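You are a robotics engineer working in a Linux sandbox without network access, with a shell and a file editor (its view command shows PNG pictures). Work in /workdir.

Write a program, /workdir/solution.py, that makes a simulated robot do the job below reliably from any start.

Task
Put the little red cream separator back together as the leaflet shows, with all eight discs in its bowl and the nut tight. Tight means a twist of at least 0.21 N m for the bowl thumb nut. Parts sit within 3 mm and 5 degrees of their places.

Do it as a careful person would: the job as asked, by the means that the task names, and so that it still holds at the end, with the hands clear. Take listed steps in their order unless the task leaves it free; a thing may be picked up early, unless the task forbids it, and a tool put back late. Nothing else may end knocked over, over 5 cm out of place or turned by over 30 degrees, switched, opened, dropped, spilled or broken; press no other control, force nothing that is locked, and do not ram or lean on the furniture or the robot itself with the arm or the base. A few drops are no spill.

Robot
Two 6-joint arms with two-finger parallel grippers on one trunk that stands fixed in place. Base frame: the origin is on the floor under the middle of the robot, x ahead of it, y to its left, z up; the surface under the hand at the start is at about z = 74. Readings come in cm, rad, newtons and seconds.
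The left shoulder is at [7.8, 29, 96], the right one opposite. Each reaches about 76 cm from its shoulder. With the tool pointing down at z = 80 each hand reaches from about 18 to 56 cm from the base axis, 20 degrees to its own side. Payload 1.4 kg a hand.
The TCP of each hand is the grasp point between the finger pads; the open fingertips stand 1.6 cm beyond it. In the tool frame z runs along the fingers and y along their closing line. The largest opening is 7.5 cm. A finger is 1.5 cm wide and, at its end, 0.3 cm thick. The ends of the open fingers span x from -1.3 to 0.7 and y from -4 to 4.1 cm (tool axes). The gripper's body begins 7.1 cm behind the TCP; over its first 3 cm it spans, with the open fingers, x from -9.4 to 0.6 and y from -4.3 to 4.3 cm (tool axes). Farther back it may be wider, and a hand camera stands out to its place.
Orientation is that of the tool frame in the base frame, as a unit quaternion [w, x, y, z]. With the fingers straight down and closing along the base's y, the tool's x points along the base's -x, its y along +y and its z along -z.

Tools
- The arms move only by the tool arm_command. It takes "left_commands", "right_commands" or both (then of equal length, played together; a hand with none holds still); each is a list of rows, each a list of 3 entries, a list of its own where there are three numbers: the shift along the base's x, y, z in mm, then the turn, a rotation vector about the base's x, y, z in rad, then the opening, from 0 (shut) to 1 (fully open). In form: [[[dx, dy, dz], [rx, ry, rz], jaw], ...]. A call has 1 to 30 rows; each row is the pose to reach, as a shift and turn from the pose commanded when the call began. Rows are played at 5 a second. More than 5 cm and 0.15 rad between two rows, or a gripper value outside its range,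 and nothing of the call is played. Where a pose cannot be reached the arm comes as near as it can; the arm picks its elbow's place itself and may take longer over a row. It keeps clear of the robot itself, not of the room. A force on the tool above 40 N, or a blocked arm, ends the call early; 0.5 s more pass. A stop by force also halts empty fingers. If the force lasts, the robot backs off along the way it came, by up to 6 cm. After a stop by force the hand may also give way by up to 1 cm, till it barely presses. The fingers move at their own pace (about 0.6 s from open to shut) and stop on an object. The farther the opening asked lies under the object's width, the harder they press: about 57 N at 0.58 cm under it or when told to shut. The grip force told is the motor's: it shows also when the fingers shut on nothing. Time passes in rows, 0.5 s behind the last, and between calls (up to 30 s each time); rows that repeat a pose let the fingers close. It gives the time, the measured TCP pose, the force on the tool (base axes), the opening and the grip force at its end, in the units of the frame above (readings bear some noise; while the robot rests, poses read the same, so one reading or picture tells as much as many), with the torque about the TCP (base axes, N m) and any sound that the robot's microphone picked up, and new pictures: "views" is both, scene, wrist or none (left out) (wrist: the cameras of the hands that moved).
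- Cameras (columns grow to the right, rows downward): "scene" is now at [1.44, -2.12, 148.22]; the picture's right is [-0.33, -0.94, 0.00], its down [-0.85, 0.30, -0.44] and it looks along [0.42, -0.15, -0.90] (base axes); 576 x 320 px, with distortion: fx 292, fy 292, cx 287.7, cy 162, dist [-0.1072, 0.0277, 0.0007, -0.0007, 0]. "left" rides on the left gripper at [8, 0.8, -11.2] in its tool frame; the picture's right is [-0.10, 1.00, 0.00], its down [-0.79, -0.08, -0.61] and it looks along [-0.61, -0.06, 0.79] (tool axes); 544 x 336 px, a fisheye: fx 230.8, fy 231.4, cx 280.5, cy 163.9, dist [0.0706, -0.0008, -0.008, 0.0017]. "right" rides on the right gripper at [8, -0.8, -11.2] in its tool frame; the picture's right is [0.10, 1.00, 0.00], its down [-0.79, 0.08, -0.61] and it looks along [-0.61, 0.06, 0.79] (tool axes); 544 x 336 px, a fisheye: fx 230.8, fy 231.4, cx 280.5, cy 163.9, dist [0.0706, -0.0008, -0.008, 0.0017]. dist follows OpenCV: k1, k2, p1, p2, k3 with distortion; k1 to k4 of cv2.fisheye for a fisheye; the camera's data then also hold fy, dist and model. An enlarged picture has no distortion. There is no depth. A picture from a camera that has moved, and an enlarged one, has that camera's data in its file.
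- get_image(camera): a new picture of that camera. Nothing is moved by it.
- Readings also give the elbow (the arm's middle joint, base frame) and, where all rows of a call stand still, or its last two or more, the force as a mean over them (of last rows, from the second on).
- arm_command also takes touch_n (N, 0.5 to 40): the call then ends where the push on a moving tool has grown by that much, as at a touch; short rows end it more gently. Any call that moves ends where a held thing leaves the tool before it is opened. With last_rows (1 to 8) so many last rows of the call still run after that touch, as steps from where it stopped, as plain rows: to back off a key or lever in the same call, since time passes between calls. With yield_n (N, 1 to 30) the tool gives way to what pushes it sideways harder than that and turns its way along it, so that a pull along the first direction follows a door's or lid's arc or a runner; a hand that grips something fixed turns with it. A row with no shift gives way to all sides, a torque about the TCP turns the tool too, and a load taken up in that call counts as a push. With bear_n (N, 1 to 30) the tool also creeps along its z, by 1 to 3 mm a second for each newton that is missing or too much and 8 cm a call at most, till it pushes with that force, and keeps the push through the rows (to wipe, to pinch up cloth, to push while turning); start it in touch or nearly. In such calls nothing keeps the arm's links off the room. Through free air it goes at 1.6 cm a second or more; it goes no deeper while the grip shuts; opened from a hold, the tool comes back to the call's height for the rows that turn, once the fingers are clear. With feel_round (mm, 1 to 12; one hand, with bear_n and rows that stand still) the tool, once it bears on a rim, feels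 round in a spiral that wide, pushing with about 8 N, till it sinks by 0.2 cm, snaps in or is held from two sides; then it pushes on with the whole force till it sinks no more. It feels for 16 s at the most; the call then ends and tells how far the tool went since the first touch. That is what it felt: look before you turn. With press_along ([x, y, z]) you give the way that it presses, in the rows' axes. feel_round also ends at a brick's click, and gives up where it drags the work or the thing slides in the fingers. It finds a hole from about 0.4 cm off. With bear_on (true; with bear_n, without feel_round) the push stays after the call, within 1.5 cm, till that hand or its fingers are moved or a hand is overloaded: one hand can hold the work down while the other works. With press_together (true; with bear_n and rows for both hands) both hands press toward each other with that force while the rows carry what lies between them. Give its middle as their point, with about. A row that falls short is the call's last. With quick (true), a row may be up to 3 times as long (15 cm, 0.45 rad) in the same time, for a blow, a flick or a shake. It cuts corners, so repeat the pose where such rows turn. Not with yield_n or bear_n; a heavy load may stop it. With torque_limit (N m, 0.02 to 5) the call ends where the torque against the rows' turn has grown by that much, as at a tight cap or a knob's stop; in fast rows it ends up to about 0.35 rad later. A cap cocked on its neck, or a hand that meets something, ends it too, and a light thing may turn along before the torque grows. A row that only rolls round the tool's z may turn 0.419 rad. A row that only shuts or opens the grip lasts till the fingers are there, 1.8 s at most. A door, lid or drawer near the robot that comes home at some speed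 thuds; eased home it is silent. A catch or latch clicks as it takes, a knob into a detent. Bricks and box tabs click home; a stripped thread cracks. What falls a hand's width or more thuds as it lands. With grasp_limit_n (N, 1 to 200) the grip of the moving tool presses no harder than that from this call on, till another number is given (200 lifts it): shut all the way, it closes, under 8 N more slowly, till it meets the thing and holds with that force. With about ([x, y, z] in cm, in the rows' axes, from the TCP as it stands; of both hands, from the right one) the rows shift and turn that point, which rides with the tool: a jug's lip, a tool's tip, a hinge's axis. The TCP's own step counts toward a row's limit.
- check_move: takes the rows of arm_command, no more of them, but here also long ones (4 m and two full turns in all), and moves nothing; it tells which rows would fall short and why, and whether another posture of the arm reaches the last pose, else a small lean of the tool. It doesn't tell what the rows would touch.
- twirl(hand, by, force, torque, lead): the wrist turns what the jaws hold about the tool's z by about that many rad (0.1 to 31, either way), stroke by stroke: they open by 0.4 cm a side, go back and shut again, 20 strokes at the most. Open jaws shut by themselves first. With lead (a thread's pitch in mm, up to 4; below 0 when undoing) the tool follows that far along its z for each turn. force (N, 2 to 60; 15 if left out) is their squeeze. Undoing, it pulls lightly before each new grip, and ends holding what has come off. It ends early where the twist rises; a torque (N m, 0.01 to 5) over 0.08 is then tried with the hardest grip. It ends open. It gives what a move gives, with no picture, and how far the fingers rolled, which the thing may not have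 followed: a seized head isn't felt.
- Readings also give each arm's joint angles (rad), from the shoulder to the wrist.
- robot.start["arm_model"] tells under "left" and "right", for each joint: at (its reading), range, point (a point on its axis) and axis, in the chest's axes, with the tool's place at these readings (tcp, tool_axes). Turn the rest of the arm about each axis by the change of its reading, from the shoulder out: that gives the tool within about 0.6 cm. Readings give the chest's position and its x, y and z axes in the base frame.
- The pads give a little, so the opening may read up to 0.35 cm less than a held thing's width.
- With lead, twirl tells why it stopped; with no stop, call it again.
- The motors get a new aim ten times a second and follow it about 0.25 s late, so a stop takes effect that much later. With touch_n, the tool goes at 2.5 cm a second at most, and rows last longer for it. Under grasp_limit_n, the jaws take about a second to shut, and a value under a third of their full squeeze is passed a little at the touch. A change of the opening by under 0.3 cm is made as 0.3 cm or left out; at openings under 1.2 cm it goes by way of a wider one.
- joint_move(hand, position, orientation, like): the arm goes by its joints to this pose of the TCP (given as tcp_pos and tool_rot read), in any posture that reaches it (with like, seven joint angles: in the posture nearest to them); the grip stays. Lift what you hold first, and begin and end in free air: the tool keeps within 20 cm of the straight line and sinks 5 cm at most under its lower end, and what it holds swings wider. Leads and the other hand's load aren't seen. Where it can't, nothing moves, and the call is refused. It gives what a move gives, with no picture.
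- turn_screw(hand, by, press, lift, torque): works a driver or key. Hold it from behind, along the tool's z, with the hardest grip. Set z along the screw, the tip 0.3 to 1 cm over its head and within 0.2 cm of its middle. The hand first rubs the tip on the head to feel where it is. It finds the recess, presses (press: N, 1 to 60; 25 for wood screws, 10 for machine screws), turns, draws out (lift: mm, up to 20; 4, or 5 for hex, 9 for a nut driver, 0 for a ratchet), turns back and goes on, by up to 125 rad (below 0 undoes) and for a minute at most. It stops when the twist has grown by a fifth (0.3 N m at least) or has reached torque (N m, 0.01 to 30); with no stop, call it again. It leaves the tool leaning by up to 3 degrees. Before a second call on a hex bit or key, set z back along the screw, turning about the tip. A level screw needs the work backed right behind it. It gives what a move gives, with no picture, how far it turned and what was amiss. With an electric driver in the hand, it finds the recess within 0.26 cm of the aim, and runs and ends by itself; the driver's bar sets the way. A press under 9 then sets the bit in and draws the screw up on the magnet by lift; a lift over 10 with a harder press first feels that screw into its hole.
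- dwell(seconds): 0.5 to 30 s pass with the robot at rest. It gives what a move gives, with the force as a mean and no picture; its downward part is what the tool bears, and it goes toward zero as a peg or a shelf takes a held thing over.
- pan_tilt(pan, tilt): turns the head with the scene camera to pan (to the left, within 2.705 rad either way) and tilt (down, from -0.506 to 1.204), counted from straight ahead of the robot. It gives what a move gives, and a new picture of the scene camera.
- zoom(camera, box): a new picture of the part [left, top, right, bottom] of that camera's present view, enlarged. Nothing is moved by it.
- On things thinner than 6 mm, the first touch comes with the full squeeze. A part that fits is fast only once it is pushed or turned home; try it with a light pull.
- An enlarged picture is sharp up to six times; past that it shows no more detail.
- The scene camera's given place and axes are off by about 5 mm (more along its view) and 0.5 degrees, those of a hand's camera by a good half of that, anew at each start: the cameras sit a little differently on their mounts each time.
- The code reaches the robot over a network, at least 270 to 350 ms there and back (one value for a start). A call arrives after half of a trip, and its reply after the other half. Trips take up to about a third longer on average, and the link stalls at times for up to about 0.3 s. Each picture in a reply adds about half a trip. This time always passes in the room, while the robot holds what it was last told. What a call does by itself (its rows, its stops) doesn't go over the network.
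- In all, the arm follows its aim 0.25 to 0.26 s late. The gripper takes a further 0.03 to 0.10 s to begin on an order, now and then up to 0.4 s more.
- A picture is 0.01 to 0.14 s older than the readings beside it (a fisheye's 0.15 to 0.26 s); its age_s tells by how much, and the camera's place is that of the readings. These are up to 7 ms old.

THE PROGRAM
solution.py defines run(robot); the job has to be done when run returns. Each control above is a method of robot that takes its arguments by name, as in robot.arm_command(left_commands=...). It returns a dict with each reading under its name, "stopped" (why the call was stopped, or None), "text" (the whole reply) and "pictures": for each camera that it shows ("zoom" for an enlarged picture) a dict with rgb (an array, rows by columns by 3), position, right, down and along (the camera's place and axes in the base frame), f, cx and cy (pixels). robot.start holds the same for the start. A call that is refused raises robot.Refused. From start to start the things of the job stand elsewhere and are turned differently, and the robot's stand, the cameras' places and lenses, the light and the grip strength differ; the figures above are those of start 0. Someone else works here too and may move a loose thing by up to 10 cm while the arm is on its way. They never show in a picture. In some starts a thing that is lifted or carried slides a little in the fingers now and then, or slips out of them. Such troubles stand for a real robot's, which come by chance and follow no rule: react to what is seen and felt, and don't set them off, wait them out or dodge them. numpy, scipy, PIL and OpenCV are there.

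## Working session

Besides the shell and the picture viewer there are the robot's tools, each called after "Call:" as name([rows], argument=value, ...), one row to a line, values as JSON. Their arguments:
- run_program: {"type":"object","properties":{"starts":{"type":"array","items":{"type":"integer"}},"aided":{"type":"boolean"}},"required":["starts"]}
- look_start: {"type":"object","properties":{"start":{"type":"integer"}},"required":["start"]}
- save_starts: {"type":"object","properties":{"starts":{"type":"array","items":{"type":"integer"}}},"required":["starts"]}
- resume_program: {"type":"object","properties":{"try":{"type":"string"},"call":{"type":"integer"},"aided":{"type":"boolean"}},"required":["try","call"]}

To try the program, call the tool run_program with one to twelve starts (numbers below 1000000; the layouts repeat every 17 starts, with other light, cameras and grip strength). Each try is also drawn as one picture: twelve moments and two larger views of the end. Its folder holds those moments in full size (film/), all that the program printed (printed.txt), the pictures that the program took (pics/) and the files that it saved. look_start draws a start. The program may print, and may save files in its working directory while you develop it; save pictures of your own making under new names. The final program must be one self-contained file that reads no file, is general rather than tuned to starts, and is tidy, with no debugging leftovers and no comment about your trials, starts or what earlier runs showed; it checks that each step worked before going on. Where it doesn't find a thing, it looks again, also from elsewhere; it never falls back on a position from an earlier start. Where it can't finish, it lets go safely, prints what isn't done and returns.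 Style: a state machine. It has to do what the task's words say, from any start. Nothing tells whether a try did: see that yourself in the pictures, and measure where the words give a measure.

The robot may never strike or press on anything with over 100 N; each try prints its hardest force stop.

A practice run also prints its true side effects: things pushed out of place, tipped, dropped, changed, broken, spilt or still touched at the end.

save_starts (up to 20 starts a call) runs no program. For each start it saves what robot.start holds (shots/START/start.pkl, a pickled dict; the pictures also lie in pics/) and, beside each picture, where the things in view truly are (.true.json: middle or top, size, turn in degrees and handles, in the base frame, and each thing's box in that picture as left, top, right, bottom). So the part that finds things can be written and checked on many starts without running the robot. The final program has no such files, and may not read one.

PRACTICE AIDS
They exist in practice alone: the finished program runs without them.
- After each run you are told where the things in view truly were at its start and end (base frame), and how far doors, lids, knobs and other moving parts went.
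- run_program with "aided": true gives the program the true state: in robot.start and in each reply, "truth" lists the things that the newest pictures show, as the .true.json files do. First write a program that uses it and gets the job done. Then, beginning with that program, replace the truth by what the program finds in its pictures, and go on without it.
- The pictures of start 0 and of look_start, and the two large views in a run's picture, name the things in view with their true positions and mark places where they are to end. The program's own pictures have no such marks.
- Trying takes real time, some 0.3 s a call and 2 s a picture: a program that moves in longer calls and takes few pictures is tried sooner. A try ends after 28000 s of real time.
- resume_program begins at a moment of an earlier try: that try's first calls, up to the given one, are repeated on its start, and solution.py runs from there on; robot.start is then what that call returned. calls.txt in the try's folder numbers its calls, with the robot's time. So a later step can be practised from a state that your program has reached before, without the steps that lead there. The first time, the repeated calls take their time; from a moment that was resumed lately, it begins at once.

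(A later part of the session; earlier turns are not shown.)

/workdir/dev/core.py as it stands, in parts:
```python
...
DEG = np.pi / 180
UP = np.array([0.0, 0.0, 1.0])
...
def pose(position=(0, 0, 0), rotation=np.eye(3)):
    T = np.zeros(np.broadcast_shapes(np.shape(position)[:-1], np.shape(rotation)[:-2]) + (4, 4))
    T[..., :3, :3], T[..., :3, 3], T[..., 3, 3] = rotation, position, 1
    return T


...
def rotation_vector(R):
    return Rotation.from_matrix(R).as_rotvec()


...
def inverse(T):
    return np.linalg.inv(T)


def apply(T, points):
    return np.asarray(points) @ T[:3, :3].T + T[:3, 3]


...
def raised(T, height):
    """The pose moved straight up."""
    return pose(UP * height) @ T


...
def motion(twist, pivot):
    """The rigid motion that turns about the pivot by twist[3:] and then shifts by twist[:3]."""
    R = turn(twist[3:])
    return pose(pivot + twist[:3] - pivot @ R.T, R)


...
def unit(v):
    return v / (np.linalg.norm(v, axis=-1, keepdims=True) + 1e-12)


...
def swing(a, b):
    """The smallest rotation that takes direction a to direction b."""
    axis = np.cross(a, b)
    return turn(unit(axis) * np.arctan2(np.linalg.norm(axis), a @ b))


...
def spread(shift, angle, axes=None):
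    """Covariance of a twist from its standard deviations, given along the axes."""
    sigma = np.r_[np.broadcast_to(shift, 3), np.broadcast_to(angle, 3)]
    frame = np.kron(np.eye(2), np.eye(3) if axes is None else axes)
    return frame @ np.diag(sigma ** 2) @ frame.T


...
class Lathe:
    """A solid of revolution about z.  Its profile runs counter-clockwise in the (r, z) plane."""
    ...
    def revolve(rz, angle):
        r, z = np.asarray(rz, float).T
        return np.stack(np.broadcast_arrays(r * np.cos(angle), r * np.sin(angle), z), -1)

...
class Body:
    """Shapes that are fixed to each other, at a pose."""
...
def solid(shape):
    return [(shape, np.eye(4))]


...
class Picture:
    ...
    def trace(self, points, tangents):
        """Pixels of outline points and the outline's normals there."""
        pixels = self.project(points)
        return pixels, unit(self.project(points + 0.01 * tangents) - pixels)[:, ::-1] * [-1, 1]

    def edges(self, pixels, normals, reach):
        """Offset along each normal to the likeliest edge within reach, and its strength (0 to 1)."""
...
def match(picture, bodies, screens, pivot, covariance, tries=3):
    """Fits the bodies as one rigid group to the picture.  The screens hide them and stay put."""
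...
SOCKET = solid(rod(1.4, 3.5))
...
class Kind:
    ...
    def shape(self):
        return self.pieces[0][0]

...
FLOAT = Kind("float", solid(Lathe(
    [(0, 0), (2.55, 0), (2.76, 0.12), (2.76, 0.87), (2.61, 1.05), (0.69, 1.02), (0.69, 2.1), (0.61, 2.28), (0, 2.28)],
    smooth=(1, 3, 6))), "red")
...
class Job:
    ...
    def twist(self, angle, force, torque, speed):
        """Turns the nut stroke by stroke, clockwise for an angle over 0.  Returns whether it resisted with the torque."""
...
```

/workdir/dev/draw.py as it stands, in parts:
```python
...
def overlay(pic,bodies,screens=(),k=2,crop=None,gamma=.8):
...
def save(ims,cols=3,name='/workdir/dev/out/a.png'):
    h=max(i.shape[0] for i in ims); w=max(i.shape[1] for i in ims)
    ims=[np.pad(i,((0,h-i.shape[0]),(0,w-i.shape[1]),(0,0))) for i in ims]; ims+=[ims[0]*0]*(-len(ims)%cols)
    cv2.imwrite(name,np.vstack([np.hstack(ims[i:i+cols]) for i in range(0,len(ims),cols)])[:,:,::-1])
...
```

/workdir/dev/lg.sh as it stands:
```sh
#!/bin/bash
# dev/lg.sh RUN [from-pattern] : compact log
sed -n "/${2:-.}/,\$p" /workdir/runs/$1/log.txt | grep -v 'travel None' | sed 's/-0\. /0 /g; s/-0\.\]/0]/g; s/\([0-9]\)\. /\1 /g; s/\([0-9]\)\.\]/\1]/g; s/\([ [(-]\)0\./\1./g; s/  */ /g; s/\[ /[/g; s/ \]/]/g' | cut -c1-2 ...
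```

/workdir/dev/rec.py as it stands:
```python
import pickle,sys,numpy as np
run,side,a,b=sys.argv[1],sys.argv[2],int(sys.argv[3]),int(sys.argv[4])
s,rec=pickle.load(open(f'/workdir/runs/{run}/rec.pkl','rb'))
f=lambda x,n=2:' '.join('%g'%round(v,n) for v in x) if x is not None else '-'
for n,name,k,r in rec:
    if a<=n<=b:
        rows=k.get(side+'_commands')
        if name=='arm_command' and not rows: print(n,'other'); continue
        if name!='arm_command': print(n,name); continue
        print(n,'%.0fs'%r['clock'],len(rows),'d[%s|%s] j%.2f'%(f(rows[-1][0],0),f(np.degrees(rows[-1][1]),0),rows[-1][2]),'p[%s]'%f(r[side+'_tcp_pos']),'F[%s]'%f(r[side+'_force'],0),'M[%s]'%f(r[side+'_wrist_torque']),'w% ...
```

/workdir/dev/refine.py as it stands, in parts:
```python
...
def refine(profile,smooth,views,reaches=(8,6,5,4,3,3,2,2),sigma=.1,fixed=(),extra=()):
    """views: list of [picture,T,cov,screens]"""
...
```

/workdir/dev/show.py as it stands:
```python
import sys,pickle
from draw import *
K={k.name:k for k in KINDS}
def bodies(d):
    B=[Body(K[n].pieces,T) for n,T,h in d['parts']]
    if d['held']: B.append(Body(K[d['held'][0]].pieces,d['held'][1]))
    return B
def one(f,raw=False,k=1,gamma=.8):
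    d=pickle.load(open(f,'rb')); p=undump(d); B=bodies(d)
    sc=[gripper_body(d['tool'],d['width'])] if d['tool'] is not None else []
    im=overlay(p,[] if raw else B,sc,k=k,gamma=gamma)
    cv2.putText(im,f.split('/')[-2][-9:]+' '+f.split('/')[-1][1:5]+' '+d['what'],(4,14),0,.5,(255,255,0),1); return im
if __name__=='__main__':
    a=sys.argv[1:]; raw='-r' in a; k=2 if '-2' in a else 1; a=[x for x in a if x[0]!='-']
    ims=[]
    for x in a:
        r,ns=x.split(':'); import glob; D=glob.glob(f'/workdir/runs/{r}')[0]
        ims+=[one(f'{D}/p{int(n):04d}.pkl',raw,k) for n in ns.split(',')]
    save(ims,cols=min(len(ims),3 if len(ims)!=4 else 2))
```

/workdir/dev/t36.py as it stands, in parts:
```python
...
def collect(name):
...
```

View /workdir/dev/out/a.png

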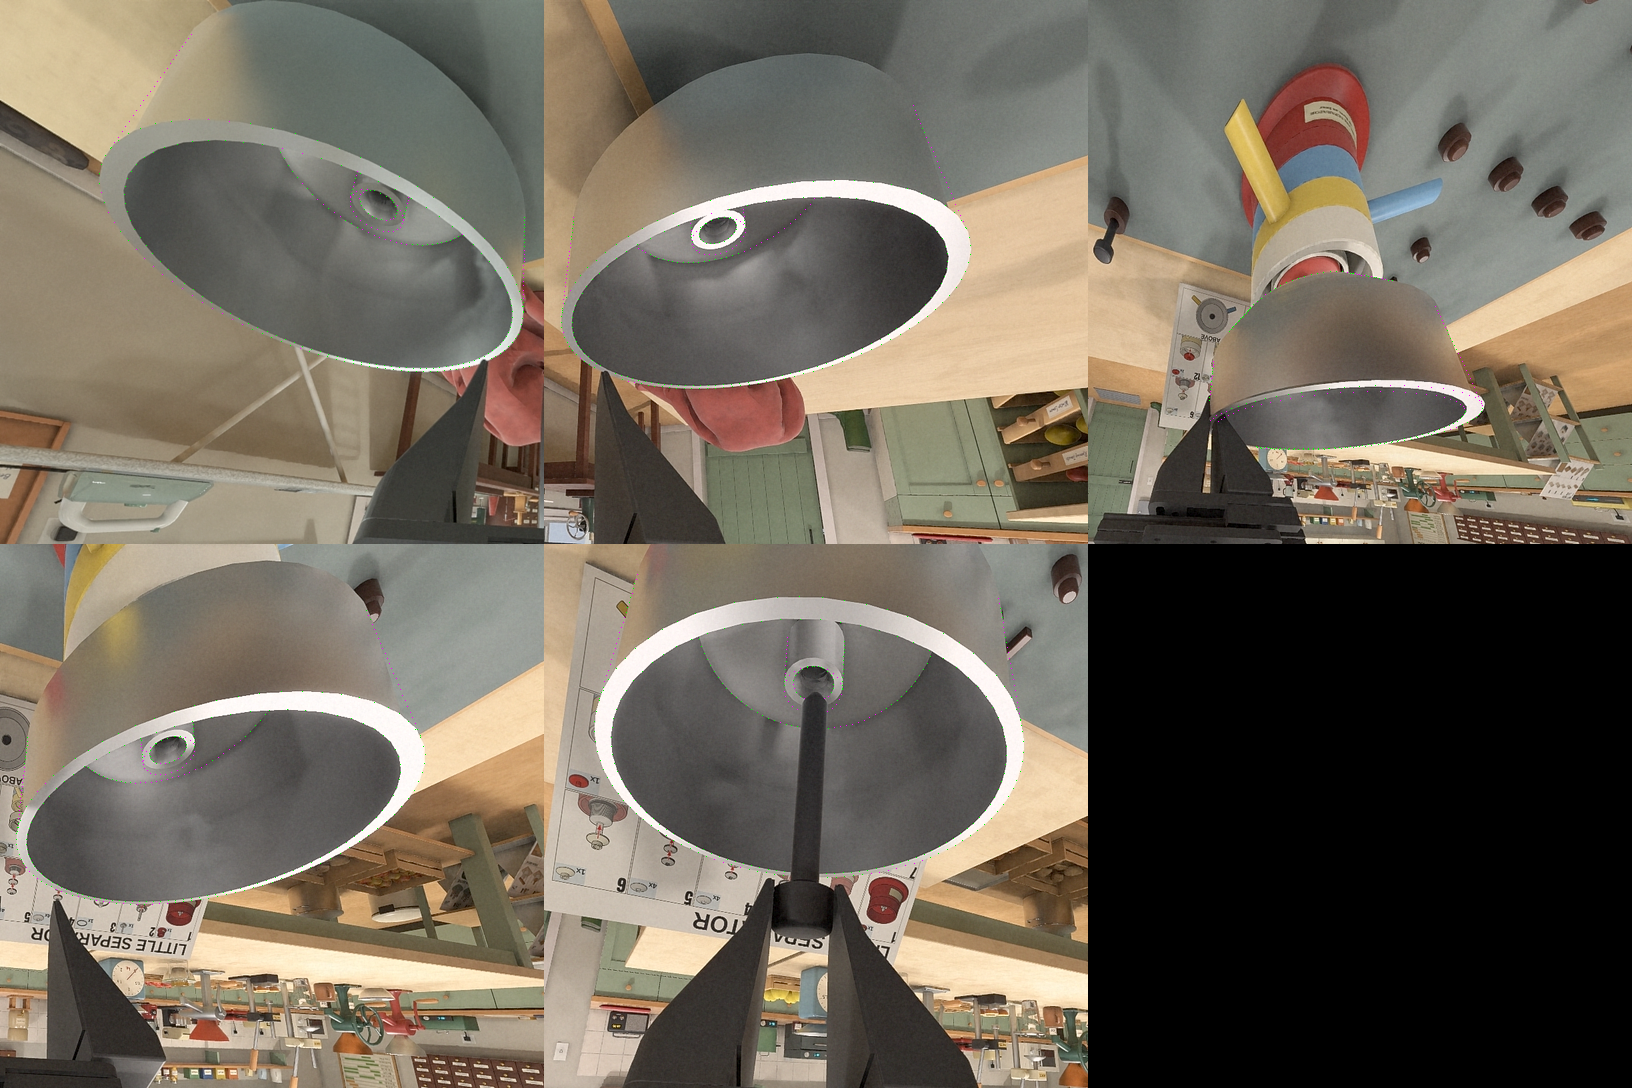

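```bash
cd /workdir/dev; cat > t37.py <<'E'
from t36 import *
o=[x for x in collect('tank') if not(x[0][-2:]=='27' and int(x[1])>535) and not(x[0][-2:]=='23' and int(x[1])>500)]
sm=(1, 2, 4, 7, 9, 12, 13)
for mid in ((6.5,3.5),(6.6,2.7),(7.05,3.7)):
  prof=[(0, 0), (4.5, 0), (4.5, 0.7), (5.2, 0.7), mid, (7.05, 8.7), (6.6, 8.7), (6.3, 3.9), (4.9, 1.1),(1.15, 1.1), (1.15, 3.4), (0.81, 3.4), (0.55, 3.0), (0.55, 1.1), (0, 1.1)]
  views=[[p,T,spread(.3,.7*DEG),s] for _,_,_,_,p,T,s in o]
  V,Ts=refine(prof,sm,views,reaches=(6,5,4,3,3,2,2),sigma=.15,fixed=[(5,1),(6,1),(5,0),(0,1),(1,1),(3,0),(3,1),(10,1),(11,1)])
E
python3 t37.py | cut -c1-420; cat > t38.py <<'E'
from t36 import *
o=[x for x in collect('plug') if not(x[0][-2:]=='27' and int(x[1])>530) and not(x[0][-2:]=='23' and int(x[1])>498) and not (x[0][-2:]=='t6' and 115<int(x[1])<130)]
prof=[(0,0),(.2,0),(.5,.6),(.5,8.2),(1.1,8.2),(1.1,9.6),(.9,9.8),(0,9.8)]; sm=(5,)
views=[]
for r,n,w,h,p,T,s in o:
    if w=='approach': T=pose((*T[:2,3],74.9+T[2,3]-75.4)); s=s+[Body(SOCKET,pose((*T[:2,3],74.9)))]; cov=spread([.6,.6,.15],.3*DEG)
    elif w=='verify': T=pose((*T[:2,3],95.9)); cov=spread([.3,.3,.15],1*DEG)
    else: piv=apply(T,(0,0,8.75)); T=raised(motion(np.r_[0,0,0,rotation_vector(swing(T[:3,2],UP))],piv)@T,-.3); cov=spread(.25,.8*DEG)
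    f=match(p,[Body(solid(Lathe(prof,sm)),T)],s,apply(T,(0,0,4.9)),cov,4); T=motion(f.twist,apply(T,(0,0,4.9)))@T
    print(r[-2:],n,w,round(f.support,2),f.twist[:3].round(2),(f.twist[3:]/DEG).round(1),T[:3,3].round(2)); views.append([p,T,cov,s])
V,Ts=refine(prof,sm,views,sigma=.2,reaches=(6,5,4,3,3,2,2),fixed=[(0,1),(1,1),(6,1),(7,1),(4,0),(5,0)])
sh=Lathe(V,sm); pick=[i for i,a in enumerate(o) if (a[0][-2:],int(a[1])) in(('25',536),('25',542),('25',551),('23',497))]
save([overlay(o[i][4],[Body(solid(sh),Ts[i])],views[i][3],k=2,crop=(apply(Ts[i],(0,0,5.5)),760))[:,220:540] for i in pick],cols=4)
E
python3 t38.py | cut -c1-300
```

```text
(0.00,0.00|0.0/0) (4.50,0.00|0.0/0) (4.50,0.70|0.0/0) (5.20,0.70|0.5/598) (6.41,3.51|0.0/0) (7.05,8.70|0.7/3322) (6.59,8.70|0.8/3350) (6.30,3.90|0.0/0) (4.91,1.12|0.6/989) (1.18,1.10|0.0/0) (1.17,3.40|0.7/598) (0.81,3.40|0.7/530) (0.55,3.00|0.0/0) (0.55,1.10|0.0/0) (0.00,1.10|0.0/0)
  support [0.44 0.43 0.43 0.55 0.72 0.62 0.37 0.4  0.62 0.64 0.58 0.43 0.43 0.63 0.78 0.72 0.72 0.71 0.56 0.43 0.43 0.43 0.63 0.67 0.7  0.62 0.42 0.41 0.44 0.59 0.77 0.7  0.81
 0.38 0.35 0.41 0.33 0.66 0.57 0.61]
(0.00,0.00|0.0/0) (4.50,0.00|0.0/0) (4.50,0.70|0.0/0) (5.20,0.70|0.7/343) (6.59,3.03|0.0/0) (7.05,8.70|0.7/3317) (6.59,8.70|0.8/3346) (6.30,3.90|0.0/0) (4.91,1.12|0.6/991) (1.18,1.10|0.0/0) (1.17,3.40|0.7/602) (0.81,3.40|0.7/533) (0.55,3.00|0.0/0) (0.55,1.10|0.0/0) (0.00,1.10|0.0/0)
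  support [0.55 0.5  0.5  0.71 0.71 0.66 0.45 0.47 0.66 0.64 0.64 0.49 0.51 0.71 0.78 0.72 0.71 0.71 0.64 0.51 0.49 0.49 0.68 0.67 0.69 0.71 0.5  0.48 0.51 0.67 0.77 0.69 0.81
 0.38 0.43 0.42 0.49 0.66 0.58 0.61]
(0.00,0.00|0.0/0) (4.50,0.00|0.0/0) (4.50,0.70|0.0/0) (5.20,0.70|0.7/353) (6.85,3.46|0.0/0) (7.05,8.70|0.7/3316) (6.59,8.70|0.7/3344) (6.30,3.90|0.0/0) (4.92,1.11|0.6/984) (1.18,1.10|0.0/0) (1.17,3.40|0.7/594) (0.81,3.40|0.7/524) (0.55,3.00|0.0/0) (0.55,1.10|0.0/0) (0.00,1.10|0.0/0)
  support [0.48 0.57 0.56 0.75 0.73 0.68 0.52 0.54 0.67 0.64 0.46 0.56 0.58 0.73 0.78 0.73 0.73 0.72 0.66 0.58 0.57 0.57 0.69 0.68 0.73 0.72 0.55 0.53 0.56 0.7  0.77 0.71 0.81
 0.42 0.46 0.46 0.38 0.66 0.59 0.63]
14 0111 approach 0.76 [ 0.37 -0.06  0.02] [0.  0.1 0. ] [ 60.58 -37.55  74.92]
14 0117 measure 0.65 [ 0.46  0.15 -0.07] [-0. -1. -0.] [ 51.45 -15.21 104.59]
14 0119 measure 0.59 [ 0.22  0.08 -0.08] [-0.1 -0.2 -0. ] [ 50.83 -14.76  98.66]
14 0127 verify 0.66 [ 0.3   0.14 -0.04] [ 0.2  0.3 -0. ] [ 51.   -14.77  95.86]
t4 0094 approach 0.77 [ 0.44  0.01 -0.02] [0.1 0.1 0. ] [ 56.61 -31.75  74.87]
t4 0101 measure 0.65 [ 0.22  0.16 -0.05] [ 0.3 -0.1 -0. ] [ 47.13  -9.4  104.48]
t4 0103 measure 0.61 [ 0.18  0.12 -0.02] [ 0.  0. -0.] [46.41 -9.25 98.62]
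t6 0104 approach 0.79 [ 0.43 -0.06 -0.05] [0. 0. 0.] [ 56.07 -43.41  74.84]
t6 0114 measure 0.63 [ 0.31  0.08 -0.11] [-0.6 -0.2 -0. ] [ 46.61 -20.68 104.46]
t6 0134 verify 0.75 [ 0.56  0.08 -0.09] [ 1.4  0.8 -0. ] [ 46.75 -20.45  95.82]
23 0488 approach 0.79 [ 0.41 -0.07 -0.03] [0.1 0.1 0. ] [ 55.38 -42.61  74.86]
23 0495 measure 0.66 [ 0.43  0.02 -0.1 ] [-1.  -0.7 -0. ] [ 45.76 -20.14 104.58]
23 0497 measure 0.48 [0.25 0.08 0.02] [0.2 0.  0. ] [ 45.47 -19.77  98.83]
25 0536 approach 0.77 [ 0.4  -0.06 -0.01] [0.  0.1 0. ] [ 51.31 -37.65  74.88]
25 0542 measure 0.62 [ 0.44  0.15 -0.1 ] [-0.2 -0.8 -0. ] [ 41.47 -15.5  104.34]
25 0544 measure 0.59 [0.24 0.13 0.06] [ 0.2 -0.   0. ] [ 41.03 -15.21  99.03]
25 0551 verify 0.68 [ 0.21  0.13 -0.05] [-0.3  0.1 -0. ] [ 40.99 -15.32  95.85]
27 0520 approach 0.8 [ 0.52 -0.08 -0.09] [ 0.1 -0.  -0. ] [ 51.41 -38.21  74.79]
27 0526 measure 0.54 [ 0.37  0.11 -0.1 ] [-0.1 -0.5  0. ] [ 42.17 -15.62 104.51]
27 0528 measure 0.53 [ 0.37  0.13 -0.05] [-0.2 -0.2 -0. ] [ 41.78 -15.66  98.76]
(0.00,0.00|0.0/0) (0.26,-0.00|0.5/102) (0.48,0.34|0.4/143) (0.51,8.20|0.0/0) (1.10,8.29|0.7/217) (1.10,9.66|0.0/0) (0.88,9.80|0.6/480) (0.00,9.80|0.0/0)
  support [0.85 0.83 0.67 0.71 0.84 0.82 0.68 0.87 0.83 0.75 0.88 0.74 0.62 0.84 0.82 0.66 0.67 0.86 0.72 0.62]
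```

View /workdir/dev/out/a.png

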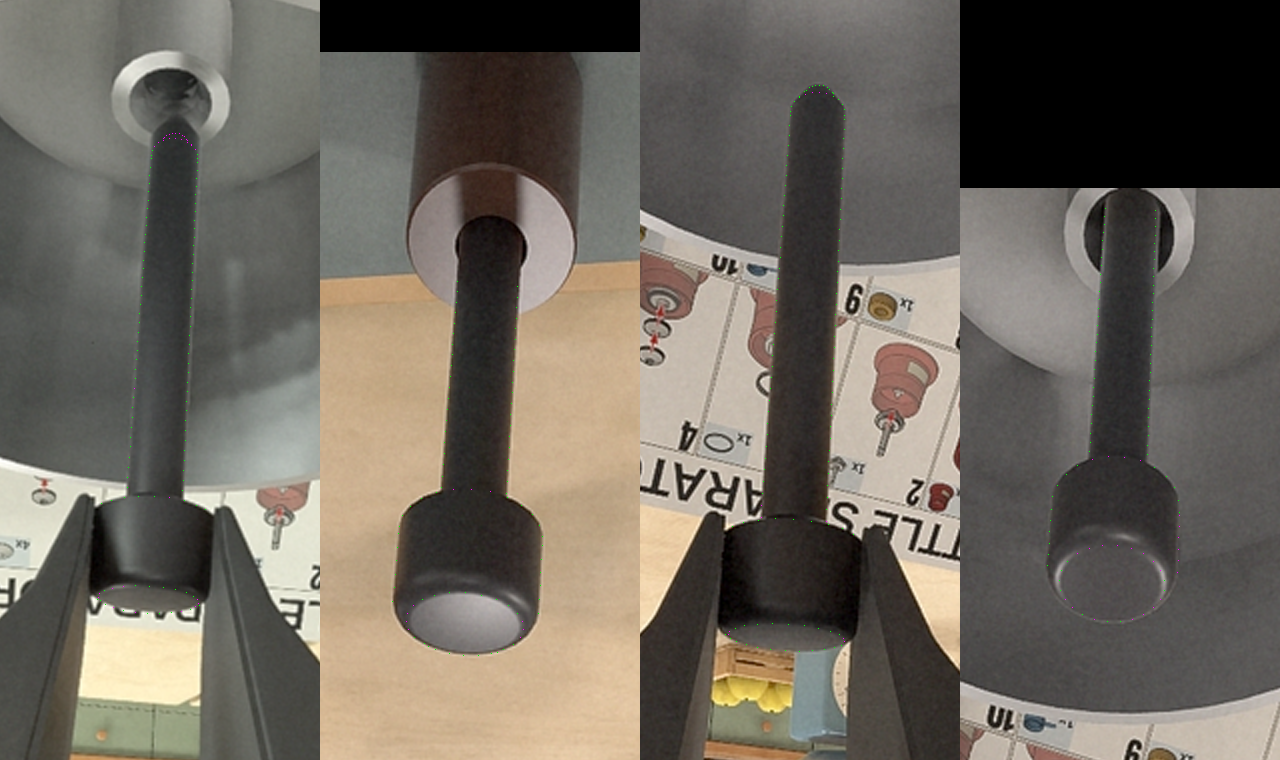

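```bash
cd /workdir/dev; cat > t39.py <<'E'
from t36 import *
o=[x for x in collect('tank') if not(x[0][-2:]=='27' and int(x[1])>535) and not(x[0][-2:]=='23' and int(x[1])>500)]
sm=(1, 2, 3, 4, 7, 9, 12, 13)
sh=Lathe([(0, 0), (4.5, 0), (4.5, 0.7), (5.2, 0.7), (6.7,3.4), (7.05, 8.7), (6.59, 8.7), (6.3, 3.9), (4.91, 1.12),(1.17, 1.1), (1.17, 3.4), (0.81, 3.4), (0.55, 3.0), (0.55, 1.1), (0, 1.1)],sm)
Z=np.arange(0,8.8,.25); R=np.arange(4,7.6,.025); acc=np.zeros((len(Z),len(R)))
for r,n,w,h,p,T,s in o:
    piv=apply(T,sh.middle); f=match(p,[Body(solid(sh),T)],s,piv,spread(.3,1*DEG),2); T=motion(f.twist,piv)@T
    e=apply(inverse(T),p.eye); d=np.hypot(*e[:2]); az=np.arctan2(e[1],e[0])
    for i,z in enumerate(Z):
        for slope in ((.06,) if z>3.6 else (.55,)):
            nr,nz=unit(np.array([1,-slope])); c=(nr*R+nz*(z-e[2]))/(nr*d)
            if np.abs(c).max()>=1: continue
            for side in(-1,1):
                a=az+side*np.arccos(c); P=apply(T,Lathe.revolve(np.c_[R,R*0+z],a)); t=Lathe.revolve((slope,1),a)@T[:3,:3].T
                u,nn=p.trace(P,t); off,st=p.edges(u,nn,1); acc[i]+=st*np.exp(-(off/.7)**2)
for i,z in enumerate(Z): print(z,R[acc[i].argmax()].round(2),acc[i].max().round(0),end=' | ')
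print()
o=[x for x in collect('float') if x[2] in('approach','verify') or x[3]]
o=[x for x in o if np.linalg.norm(x[5][:3,3]-x[4].eye)<22]
prof=[(0, 0), (2.55, 0), (2.75, 0.2), (2.75, 1.0), (2.6, 1.2), (0.69, 1.2), (0.69, 2.35), (0.6, 2.5), (0, 2.5)]; sm=(1,3,6)
for pr in (prof,FLOAT.shape.start):
  views=[[p,T,spread(.3,.7*DEG),s] for _,_,_,_,p,T,s in o]
  V,Ts=refine(pr,sm,views,sigma=.15,reaches=(6,5,4,3,3,2,2),fixed=[(0,1),(1,1),(7,1),(8,1),(2,0),(3,0)])
  print([ (a[0][-2:],a[2][0],T2[2,3].round(2)) for a,T2 in zip(o,Ts) if a[2] in('verify','approach')])
E
python3 t39.py | cut -c1-900
```

```text
0.0 4.6 7.0 | 0.25 4.75 8.0 | 0.5 4.9 7.0 | 0.75 5.05 7.0 | 1.0 5.2 10.0 | 1.25 5.35 8.0 | 1.5 5.5 8.0 | 1.75 5.65 12.0 | 2.0 5.8 13.0 | 2.25 5.95 13.0 | 2.5 6.1 14.0 | 2.75 6.25 14.0 | 3.0 6.4 13.0 | 3.25 6.55 12.0 | 3.5 6.7 13.0 | 3.75 6.85 26.0 | 4.0 6.85 23.0 | 4.25 6.88 23.0 | 4.5 6.88 25.0 | 4.75 6.88 23.0 | 5.0 6.88 22.0 | 5.25 6.88 22.0 | 5.5 6.85 21.0 | 5.75 6.88 24.0 | 6.0 6.85 22.0 | 6.25 6.85 20.0 | 6.5 6.88 20.0 | 6.75 6.88 21.0 | 7.0 6.88 22.0 | 7.25 6.85 21.0 | 7.5 6.85 24.0 | 7.75 6.85 18.0 | 8.0 6.5 19.0 | 8.25 6.55 28.0 | 8.5 6.58 51.0 | 8.75 6.6 57.0 | 
(0.00,0.00|0.0/0) (2.51,0.00|0.0/0) (2.75,0.27|0.7/596) (2.75,1.02|0.0/0) (2.61,1.21|0.5/1368) (0.68,1.15|0.4/260) (0.69,2.35|0.0/0) (0.57,2.50|0.3/550) (0.00,2.50|0.0/0)
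  support [0.68 0.53 0.53 0.41 0.68 0.45 0.39 0.31 0.68 0.54 0.53 0.33 0.04 0.57 0.54 0.52 0.52 0.66 0.54 0.52 0.68 0.53 0.46 0.39 0.49]
[('14', 'a', np.float64(74.69)), ('14', 'v', np.float64(92.51)), ('t4', 'a', np.float64(74.89)), ('t4', 'v', np.float64(92.62)), ('t6', 'a', np.float64(74.74)), ('t6', 'v', np.float64(92.68)), ('23', 'a', np.float64(74.92)), ('23', 'a', np.float64(74.84)), ('23', 'v', np.float64(92.2)), ('25', 'a', np.float64(74.82)), ('25', 'v', np.float64(92.19)), ('27', 'a', np.float64(74.86)), ('27', 'v', np.float64(92.27))]
(0.00,0.00|0.0/0) (2.55,0.00|0.0/0) (2.76,0.13|0.7/588) (2.76,0.87|0.0/0) (2.63,1.01|0.6/1396) (0.68,0.99|0.5/261) (0.69,2.10|0.0/0) (0.59,2.28|0.5/527) (0.00,2.28|0.0/0)
  support [0.59 0.67 0.66 0.68 0.61 0.63 0.62 0.63 0.6  0.67 0.67 0.68 0.03 0.6  0.6  0.5  0.56 0.62 0.64 0.6  0.68 0.47 0.56 0.46 0.52]
[('14', 'a', np.float64(74.76)), ('14', 'v', np.float64(92.26)), ('t4', 'a', np.float64(75.04)), ('t4', 'v', np.float64(92.39)), ('t6', 'a', np.float64(74.76)), ('t6', 'v', np.float64(92.31)), ('23', 'a', np.float64(74.96)), ('23', 'a', np.float64(75.0)), ('23', 'v', np.float64(92.29)), ('25', 'a', np.float64(74.96)), ('25', 'v', np.float64(92.32)), ('27', 'a', np.float64(74.95)), ('27', 'v', np.float64(92.37))]
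```

```bash
cd /workdir; cat dev/ins.py; python3 dev/ins.py 027 | cut -c1-260
```

```text
import re,sys,glob,numpy as np
MOUTH={0:1.4,1:.7,**{2+k:6.2-.388*k for k in range(8)},10:3.1,11:3.4,12:.3,13:.7,14:.7,15:.7,16:1.1,17:.7,18:2.4}
for f in sorted(glob.glob(f'/workdir/runs/{sys.argv[1]}_*/log.txt')):
    out=[]; L=open(f).read().split('\n')
    for i,l in enumerate(L):
        m=re.match(r'== step (\d+) (.*) (left|right) cost .* tilt (\d+)',l)
        if m: k=int(m[1]); out.append(' |%d%s%s'%(k,m[3][0],m[4]))
        m=re.match(r'\s+\[\d+ \d+s\] descend (-?[\d.]+) \[([^\]]*)\]',l)
        if m and 'setback does not go' in L[i+1]:
            v=np.array(m[2].split(),float); out.append(' %.1f/%.1f'%(v[2]-MOUTH[k],np.hypot(*v[:2])))
    print(f.split('/')[-2][-7:],''.join(out))
start17  |0l25 |1l25 |2l25 |3l25 |4l25 -1.4/1.4 -1.4/1.6 |5l25 |6l25
start18  |0l25 |1l25 |2l25 -1.6/1.5 |3l25 -2.8/0.8 |4l25 |5l25
start19  |0r30 |1l30 |1l30 |2r15 |3r10 |4r15
start20  |0r15 |1r25 |2r15 |3r10 |4r10
start21  |0l30 |1l35 |2r15 |3r15 -1.5/1.5 |4r20 -2.5/1.0 |5r15 |6r35 |7r25 |8l30 |9l30 |10l30 |11l35 |11l35 |11l35 |12l30
start23  |0r15 |1r35 |2r15 |3r10 |4r10 |5r10 |6r15 |7r10 -1.6/0.1 -1.4/0.0 -1.3/0.0 |8r30 -1.2/1.0 |9r20 |10r15 |11r35 |12r40 |13r10 |14r15 |15r15 |16r20 |16r15 |17r35 -0.0/0.4 |18r40 0.0/0.2 0.1/0.1 0.0/0.1 -0.1/0.1
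start25  |0r10 |1r35 |2r15 -2.1/1.7 |3r10 |4r10 |5r10 |6r15 |7r10 |8r30 -1.2/1.1 -1.1/1.1 -1.2/1.1 -1.2/1.0 -1.2/0.9 -1.2/0.8 -1.2/1.1 -0.1/1.0 -1.2/0.9 |9r25 |10r15 |11l35 |12r20 |13r10 |14r15 |15r15 |16r20 |17r35 |18r40
start26  |0r15 |1r25 |2r15 |3r10 |4r10 |5r10
start27  |0r15 |1r30 |1r30 |2r15 |3r10 |4r10 |5r10 |6r15 |7r10 -1.6/0.3 -1.4/0.2 -1.3/0.1 -1.3/0.1 -1.4/0.2 |8r30 |9r25 -1.2/0.8 |10r10 |11r35 |12r30 |13r5 |14r10 |14r15 |15r10 |16r20 |17r35 |18r40 0.0/0.1 0.1/0.1 0.1/0.1 0.1/0.1 0.1/0.1 0.1/0.1 0.1/0.2 0.1/0.
start30  |0l25 |1l25 |2l25 |3l25 |4l25 -0.1/0.4 -1.3/1.5 |5l25 -1.0/1.4 |6l25 |7l25 |8l25 -1.2/1.1 -1.2/1.2 -1.2/0.9 -1.3/1.2 -1.3/1.0 |9l25 -1.3/0.7 |10l25 |11l30 |12l25
start31  |0r25 |1l45 |1r20 |2r15 |3r15 |4r15 -1.5/1.3 |5r15 |6r30 |7r20 |8r45 |8r45 |9r35 -1.1/0.9 -1.1/1.0 -1.1/1.0 |10r30 -1.1/0.5 -1.1/0.5 |11r50 |12l45
start33  |0l35 |1l35 |2r25 |3r20 |4r30 -1.4/1.3 |5r20
```

```bash
cd /workdir; cat dev/lay.py dev/mock.py; cat dev/x10.py dev/x7.py
```

```text
import json,pickle,glob,sys
exec(open('/workdir/dev/core.py').read()); exec(open('/workdir/dev/dbg.py').read())
K={k.name:k for k in KINDS}; K['separator stand']=STAND
def snapshot(f):
    class R: start=None; n=0; clock=0
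    return thaw(open(f,'rb').read(),R())
REL={BASE:[(8.5,13)],RING:[(9,21.5)],DIVIDER:[(1.2,21.5)],DISC:[(x,y) for x in(-14,-6.5) for y in(13.5,21.5,29.5,37.5)],SKIM_SPOUT:[(-12.5,-15)],CREAM_SPOUT:[(-.5,-15)],FLOAT:[(10,-13)],PLUG:[(9.5,-22)],NUT:[(1.2,36.5)],HOOD:[(7.5,39)],CHAMBER:[(-15,-37)],TANK:[(4,-37)]}
def layout(i):
    d={}
    for c in ['scene','left','right']:
        for t in json.load(open(f'/workdir/shots/{i}/pics/000_{c}.true.json'))['things']: d[t['name']]=t
    class R: start=pickle.load(open(f'/workdir/shots/{i}/start.pkl','rb')); n=0; clock=0
    job=Job(R); w=job.world; st=d['separator stand']; S=pose((*st['centre'][:2],MAT))@spin((st['yaw']+90)*DEG)
    w.parts=[Part(STAND,S@spin(np.pi))]; w.stand.seated=True
    for k,ps in REL.items():
        for p in ps:
            T=S@pose((*p,k.rest))@spin(-90*DEG)
            if k in(HOOD,CHAMBER,TANK,BASE) and k.name in d: T[:2,3]=d[k.name]['centre'][:2]
            w.parts.append(Part(k,T))
            if k.holder: w.put_in_holder(w.parts[-1])
    for a in w.arms: a.calibrated=True; a.take_pose(a.parked())
    job.take_over=lambda a:setattr(job,'arm',a)
    return job
# offline dry run: ideal arms, vision stubbed; catches crashes, row limits and tells the robot time
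import os,sys
exec(open('/workdir/dev/lay.py').read())
class Refused(Exception): pass
class Mock:
    Refused=Refused
    def __init__(s,job):
        s.job=job; s.start=job.robot.start; s.clock=0; s.cmd={a.side:a.read.copy() for a in job.world.arms}; s.w={'left':7.5,'right':7.5}; s.pics=0; s.turn=0
    def reply(s,stopped=None):
        r=dict(clock=s.clock,stopped=stopped,text='',pictures={})
        for k,T in s.cmd.items():
            x,y,z,w=Rotation.from_matrix(T[:3,:3]).as_quat(); r.update({k+'_tcp_pos':T[:3,3].tolist(),k+'_tool_rot':[w,x,y,z],k+'_width':s.w[k],k+'_force':[0,0,0],k+'_wrist_torque':[0,0,0]})
        return r
    def arm_command(s,left_commands=None,right_commands=None,**o):
        stopped=None
        for k,rows in(('left',left_commands),('right',right_commands)):
            if not rows: continue
            assert len(rows)<=30
            P=[s.cmd[k]]+[motion(np.r_[np.array(a)/10,b],s.cmd[k][:3,3])@s.cmd[k] for a,b,_ in rows]
            for a,b in zip(P,P[1:]):
                t=twist_to(a,b); assert np.linalg.norm(t[:3])<5 and np.linalg.norm(t[3:])<.15,t
            arm=[a for a in s.job.world.arms if a.side==k][0]; m=arm.kinematics.solve(np.array(P))[1].min()
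            if m<-.01: LOG.append('   MARGIN %.2f'%m)
            if 'torque_limit' in o:
                s.turn+=sum(np.linalg.norm(twist_to(a,b)[3:]) for a,b in zip(P,P[1:]))
                if s.turn>45: stopped='torque'; P=P[:2]
            s.cmd[k]=P[-1]; j=rows[-1][2]*7.5; s.w[k]=j if j>0 else 5.7 if s.job.step.kind is NUT and abs(P[-1][2,2])<.3 else s.job.grip.width-.1; s.clock+=.2*len(rows)+.9
        return s.reply(stopped)
    def pic(s,camera):
        s.pics+=1; s.clock+=.5; a=[a for a in s.job.world.arms if a.side==camera][0]; T=s.cmd[camera]@a.told_mount
        return dict(rgb=np.zeros((544,544,3),np.uint8),position=T[:3,3],right=T[:3,0],down=T[:3,1],along=T[:3,2],f=400,cx=272,cy=272)
    def zoom(s,camera,box): return {**s.reply(),'pictures':{'zoom':s.pic(camera)}}
    def get_image(s,camera): return {**s.reply(),'pictures':{camera:s.pic(camera)}}
    def dwell(s,seconds): s.clock+=seconds; return s.reply()
def match(picture,bodies,screens,pivot,covariance,tries=3):
    t=np.zeros(6); b=bodies[0]
    if getattr(b,'kind',None) is NUT and JOB[0].turned: t[2]=JOB[0].seat(-min(JOB[0].turned/TURN*.11,.8))[2,3]-b.position[2]
    return Fit(t,np.eye(6)*100,.7,300)
JOB=[None]
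def dry(i):
    LOG.clear(); job=layout(i); del job.take_over; w=job.world; JOB[0]=job
    for a in w.arms: a.commanded=a.read.copy()
    for p in w.parts: w.belief.renew(p,spread(.1,.01))
    r=Counter(Mock(job)); job.robot=r
    for a in w.arms: a.robot=r
    state=job.choose; t=time.process_time(); end='ok'
    try:
        while state:
            if state.__name__=='approach': LOG.append(f"== {job.step.kind.name} {job.arm.side} cost {job.plan.cost:.1f} tilt {angle_between(job.plan.hold[:3,2],-UP)/DEG:.0f}")
            state=state()
    except Exception: end=traceback.format_exc()[-900:]
    open(f'log{i}.txt','w').write('\n'.join(LOG))
    return f'{i} {end} clock {r.clock:.0f} calls {r.n} pics {r._r.pics} cpu {time.process_time()-t:.0f} '+' '.join(l.strip() for l in LOG if 'MARGIN' in l or 'stroke' in l or 'brace ' in l or 'setback' in l or 'ROUTE' in l)
if __name__=='__main__':
    os.makedirs('/tmp/mock',exist_ok=True); os.chdir('/tmp/mock')
    import multiprocessing as mp
    for r in mp.Pool(2).map(dry,[int(a) for a in sys.argv[1:]] or range(17)): print(r)
def where(job):
    t=job.robot.start['truth']
    if isinstance(t,dict): t=sum([v if isinstance(v,list) else [v] for v in t.values()],[])
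    return tuple(round(x) for x in [x for x in t if 'stand' in x['name']][0]['centre'][:2])
def HOOK(job,state):
    limit={(41,-10):.5,(46,-10):.8,(41,-20):1.2,(45,-5):2.0}.get(where(job)); real=Job.tighten; done=[]
    def tighten(self):
        if done or not limit or self.turned<5*TURN: return real(self)
        done.append(1); arm=self.arm; tools=self.nut_frame()@self.stroke; other=next(iter(self.world.bracing))
        for stroke in range(3):
            arm.move([(tools[0],True,.8)]); arm.settle(tools[0],(.12,.25),2); arm.set_opening(0,2,grasp_limit_n=60); t0=arm.tool; hit=False
            for k in range(1,2*len(tools)-1):
                a,b=tools[k//2],tools[(k+1)//2]; T=motion(twist_to(a,b)/2,a[:3,3])@a
                arm.move([(raised(T,-.5),True,1.0)],free=False); M=arm.reply[arm.side+'_wrist_torque']
                self.note('probe',k*5,twist_to(T,arm.tool),M,arm.width,arm.reply[arm.side+'_grip_force'],arm.reply[arm.side+'_force'],arm.reply[other.side+'_wrist_torque'][2])
                if M[2]>limit: hit=True; break
            self.turned+=k*5*DEG; arm.set_opening(self.grip.opening,2); arm.move([(t,True,FAST) for t in tools[k//2::-1]])
            if hit: break
        self.nut_resists=True
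        return self.reach_nut
    Job.tighten=tighten
    return state
def where(job):
    t=job.robot.start['truth']
    if isinstance(t,dict): t=sum([v if isinstance(v,list) else [v] for v in t.values()],[])
    return tuple(round(x) for x in [x for x in t if 'stand' in x['name']][0]['centre'][:2])
def HOOK(job,state):
    at=where(job)
    if at in((46,-10),(51,-15),(51,-5),(46,-20)): job.steps=STEPS[13:]
    else: job.steps=[s for s in STEPS[:13] if s.kind not in(DISC,DIVIDER)]
    def screw(self):
        stops=0
        for count in range(22):
            stopped=self.twist(15,.15,FAST) is not None; miss=self.measure_placed(); stops=stops+1 if stopped else 0
            if stops>1 or stopped and miss is not None and miss[2]<-.7: break
            if count==7 and miss is not None and miss[2]>-.12: return None
        return self.tighten
    def tighten(self):
        for force,torque in ((35,.3),(35,.3))+((50,.45),(60,.7),(60,1.1))*(at==(41,-10)):
            self.note('try',torque); self.twist(force,torque,1.0,8); self.measure_placed()
        self.arm.move([(raised(self.arm.tool,4.0),True,BRISK)]); self.park(self.arm); self.unbrace()
        return self.next_step
    Job.screw=screw; Job.tighten=tighten
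    return state
```

```bash
cd /workdir; for s in 31 23 27; do dev/lg.sh 027_start$s "step 12" | head -17 | cut -c1-190; echo; done; for s in 25 30; do dev/lg.sh 027_start$s "step 12" | grep -E "descend|verify" | head -3| cut -c1-190; done
```

```text
== step 12 thumb nut left cost 11.4 tilt 45 at [50.39 24.42 74.9]
 [331 815s] approach fit(.76/75 [-.05 .37 .25] [.3 -.5 .1]) base[51.1 -15 86.2] t0 y76.0 hood[51 -15.1 87.1] t1 y55.0
 [333 820s] descend [-.19 -.01 -.16] [.1 .4 -.3] F[-1 0 1] g0
 [334 822s] at grip [.05 -.06 .04] [.1 -.3 -.4]
 [335 824s] closed 2.79 F[-2 1 0] g26
 [336 826s] lifted 2.79 F[-1 0 -2] g26
 [338 833s] tower fit(.80/119 [.02 -.07 .11] [.1 0 0]) fit(.75/121 [.08 .06 .01] [-.1 0 0]) fit(.78/205 [-.05 .01 .03] [-.1 -.2 0])
 [338 833s] measure fit(.65/59 [0 .02 -.2] [.5 .5 0])
 [338 833s] room [1.23 2.05] [.18 .12]
 [340 837s] tower fit(.81/99 [-.07 -.07 -.03] [.1 -.1 0]) fit(.76/101 [.04 .02 -.01] [0 -.2 0]) fit(.76/202 [-.02 0 0] [-.1 -.1 0])
 [340 837s] measure fit(.48/62 [-.05 .06 .03] [2.2 2 0])
 [340 837s] room [1.23 2.04] [.38 .32]
 [342 845s] aim .09 3.04 [.03 .02 -.02] [.1 .1 0]
 [343 845s] tower fit(.82/86 [-.05 .01 -.04] [.2 -.1 0]) fit(.74/85 [.04 .03 0] [.1 -.2 0]) fit(.75/203 [-.01 .01 0] [0 -.1 0])
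 [343 845s] measure fit(.48/63 [0 .02 0] [0 .2 0])
 [343 845s] room [1.22 2.04] [.4 .33]
 [346 855s] aim .15 .22 [.04 .01 .12] [-.3 0 0]

== step 12 thumb nut right cost 7.7 tilt 40 at [47.44 18.4 74.9]
 [248 597s] approach fit(.74/77 [-.09 -.1 -.01] [-.1 .1 0]) base[46 -20 86.2] t0 y122.0 hood[46 -20 87.1] t0 y-143.0
 [250 601s] descend [.1 .14 .37] [.4 -.3 0] F[1 2 1] g0
 [252 605s] at grip [-.14 0 -.06] [-.1 .1 .1]
 [253 607s] closed 3.01 F[-3 -3 2] g22
 [254 609s] lifted 3.01 F[0 0 -1] g22
 [256 614s] tower fit(.76/119 [.03 .01 .03] [0 0 0]) fit(.65/118 [-.01 .02 0] [0 0 0]) fit(.74/197 [0 -.01 0] [0 0 0])
 [256 614s] measure fit(.61/54 [.03 -.01 .07] [.2 -.2 0])
 [256 614s] room [1.12 1.72] [1.02 1.05]
 [258 617s] tower fit(.71/149 [.01 -.04 0] [0 0 0]) fit(.69/125 [0 0 -.01] [.1 0 0]) fit(.73/200 [0 -.02 0] [0 0 0])
 [258 617s] measure fit(.59/54 [.07 .01 -.02] [.1 -.1 0])
 [258 617s] room [1.13 1.74] [1.02 1.05]
 [261 625s] aim .14 .66 [0 0 .09] [0 -.4 0]
 [262 627s] descend -.50 [.24 .08 .05] [.1 -.7 0] F[4 1 3] g21
 [265 630s] tower fit(.81/90 [.03 .05 .02] [0 0 0]) fit(.84/44 [.02 .05 0] [.1 0 0]) fit(.72/185 [.02 .02 0] [-.1 -.1 0])
 [265 630s] verify .64 .00 [-.04 .01 .01] [0 0 0] base[46 -20 86.2] t0 y121.0 hood[46.1 -20 87.1] t0 y-143.0
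-> brace

== step 12 thumb nut right cost 4.3 tilt 30 at [40.89 19.91 74.9]
 [283 678s] approach fit(.63/79 [-.03 -.03 .01] [0 0 0]) base[41 -15 86.2] t0 y-106.0 hood[41.1 -15 87.2] t2 y-41.0
 [286 685s] descend [-.01 -.03 -.08] [0 .1 -.1] F[3 4 -2] g0
 [286 685s] at grip [-.01 -.03 -.08] [0 .1 -.1]
 [287 687s] closed 2.80 F[0 1 1] g22
 [288 689s] lifted 2.80 F[6 8 -2] g22
 [290 694s] tower fit(.65/235 [-.01 -.02 .02] [-.1 .1 -.1]) fit(.57/127 [0 .02 -.01] [0 -.1 0]) fit(.71/193 [.03 .01 -.01] [.1 -.1 0])
 [290 694s] measure fit(.50/50 [.09 .03 .04] [-.2 .1 0])
 [290 694s] room [1.07 1.69] [1.03 1.01]
 [292 697s] tower fit(.65/240 [-.01 -.02 .01] [0 .1 -.1]) fit(.58/128 [0 0 0] [0 0 0]) fit(.67/197 [.01 0 -.01] [.1 0 0])
 [292 697s] measure fit(.53/50 [.06 .02 -.02] [-.1 -.1 0])
 [292 697s] room [1.09 1.72] [1.03 1.01]
 [292 697s] aim .04 .21 [.02 -.04 -.11] [-.1 .2 0]
 [293 700s] descend -.50 [.03 .08 -.02] [.3 -.6 0] F[0 1 2] g22
 [296 704s] tower fit(.67/195 [-.03 .01 0] [0 .1 0]) fit(.73/78 [.05 .04 0] [.1 -.1 0]) fit(.55/177 [-.06 .07 .04] [-.6 .2 0])
 [296 704s] verify .63 .00 [.05 -.01 -.02] [-.2 .3 0] base[41.1 -15 86.2] t0 y-106.0 hood[41.1 -14.9 87.1] t1 y-40.0
-> brace

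 [317 792s] descend [-.18 -.05 -.17] [-.1 0 0] F[2 1 0] g0
 [328 816s] descend -.50 [-.03 -.05 .06] [0 0 0] F[0 0 4] g26
 [331 820s] verify .62 .00 [-.04 0 .07] [.2 -.5 0] base[40.3 -14.7 86.2] t0 y79.0 hood[40.4 -14.7 87.1] t0 y150.0
 [291 711s] descend [-.01 .01 -.02] [0 .2 .2] F[0 0 2] g0
 [299 731s] descend -.50 [.02 -.12 .1] [-.5 -.5 0] F[1 0 2] g21
 [302 735s] verify .58 .00 [0 -.03 -.02] [.5 0 0] base[45.4 -5.1 86.2] t0 y-114.0 hood[45.5 -5.1 87.1] t1 y88.0
```

```bash
cd /workdir; dev/lg.sh 027_start31 "step 12" | sed -n 18,26p | cut -c1-190; python3 dev/rec.py 027_start31 left 345 352 | cut -c1-220; cd dev; python3 show.py 027_start31:343,350 027_start23:258
```

```text
 [347 857s] descend -.50 [.16 -.13 .06] [-.8 -1 0] F[4 -2 2] g26
 [348] SOUND heard: thud
 [350 861s] tower fit(.79/37 [.01 .03 -.05] [0 .1 0]) fit(.00/0 [0 0 0] [0 0 0]) fit(.70/159 [.06 .04 -.05] [.3 -.3 0])
 [350 861s] verify [0 0 0] [0 0 0] base[51.1 -15 86.2] t0 y77.0 hood[51 -15 87.1] t0 y55.0
 [352 865s] tower fit(.00/0 [0 0 0] [0 0 0]) fit(.00/0 [0 0 0] [0 0 0]) fit(.74/86 [.04 -.02 .01] [.4 -.2 0])
 [352 865s] verify [0 0 0] [0 0 0] base[51.1 -15 86.2] t0 y77.0 hood[51 -15 87.1] t0 y55.0
 [352 865s] setback is not seen on its seat
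-> look_around
 [354 872s] around False base[51.1 -15 86.2] t0 y77.0 hood[51 -15 87.1] t0 y55.0
345 852s 10 d[1 0 -0|0 -0 0] j0.00 p[50.96 -15.04 95.22] F[7 -8 1] M[0.1 0.05 0.03] w2.79 q[0.78 0.91 0.83 0.53 1.5 -0.08]  
346 855s 9 d[-2 0 -5|0 0 -0] j0.00 p[50.7 -15.05 94.52] F[2 -2 0] M[0.03 0.05 0.01] w2.79 q[0.78 0.92 0.84 0.53 1.5 -0.09]  
347 857s 5 d[1 -0 -14|-0 -0 0] j0.00 p[50.92 -15.19 93.67] F[4 -2 2] M[0.07 -0.01 0] w2.79 q[0.78 0.9 0.93 0.43 1.5 -0.09]  
348 858s 2 d[-0 -0 0|0 -0 -0] j0.57 p[50.83 -15.16 93.47] F[2 -1 0] M[0.03 0.01 0.04] w4.28 q[0.78 0.9 0.93 0.43 1.5 -0.09]  
349 861s 9 d[1 -1 38|-1 -1 0] j0.57 p[50.89 -15.18 97.22] F[-3 3 -2] M[-0.02 0.03 0.07] w4.28 q[0.78 0.89 0.8 0.55 1.5 -0.08]  
350 zoom
351 865s 6 d[1 -1 25|0 0 0] j0.57 p[51.04 -15.31 99.73] F[1 -1 -0] M[0.02 -0.01 0.01] w4.28 q[0.78 0.94 0.62 0.68 1.5 -0.08]  
352 zoom
```

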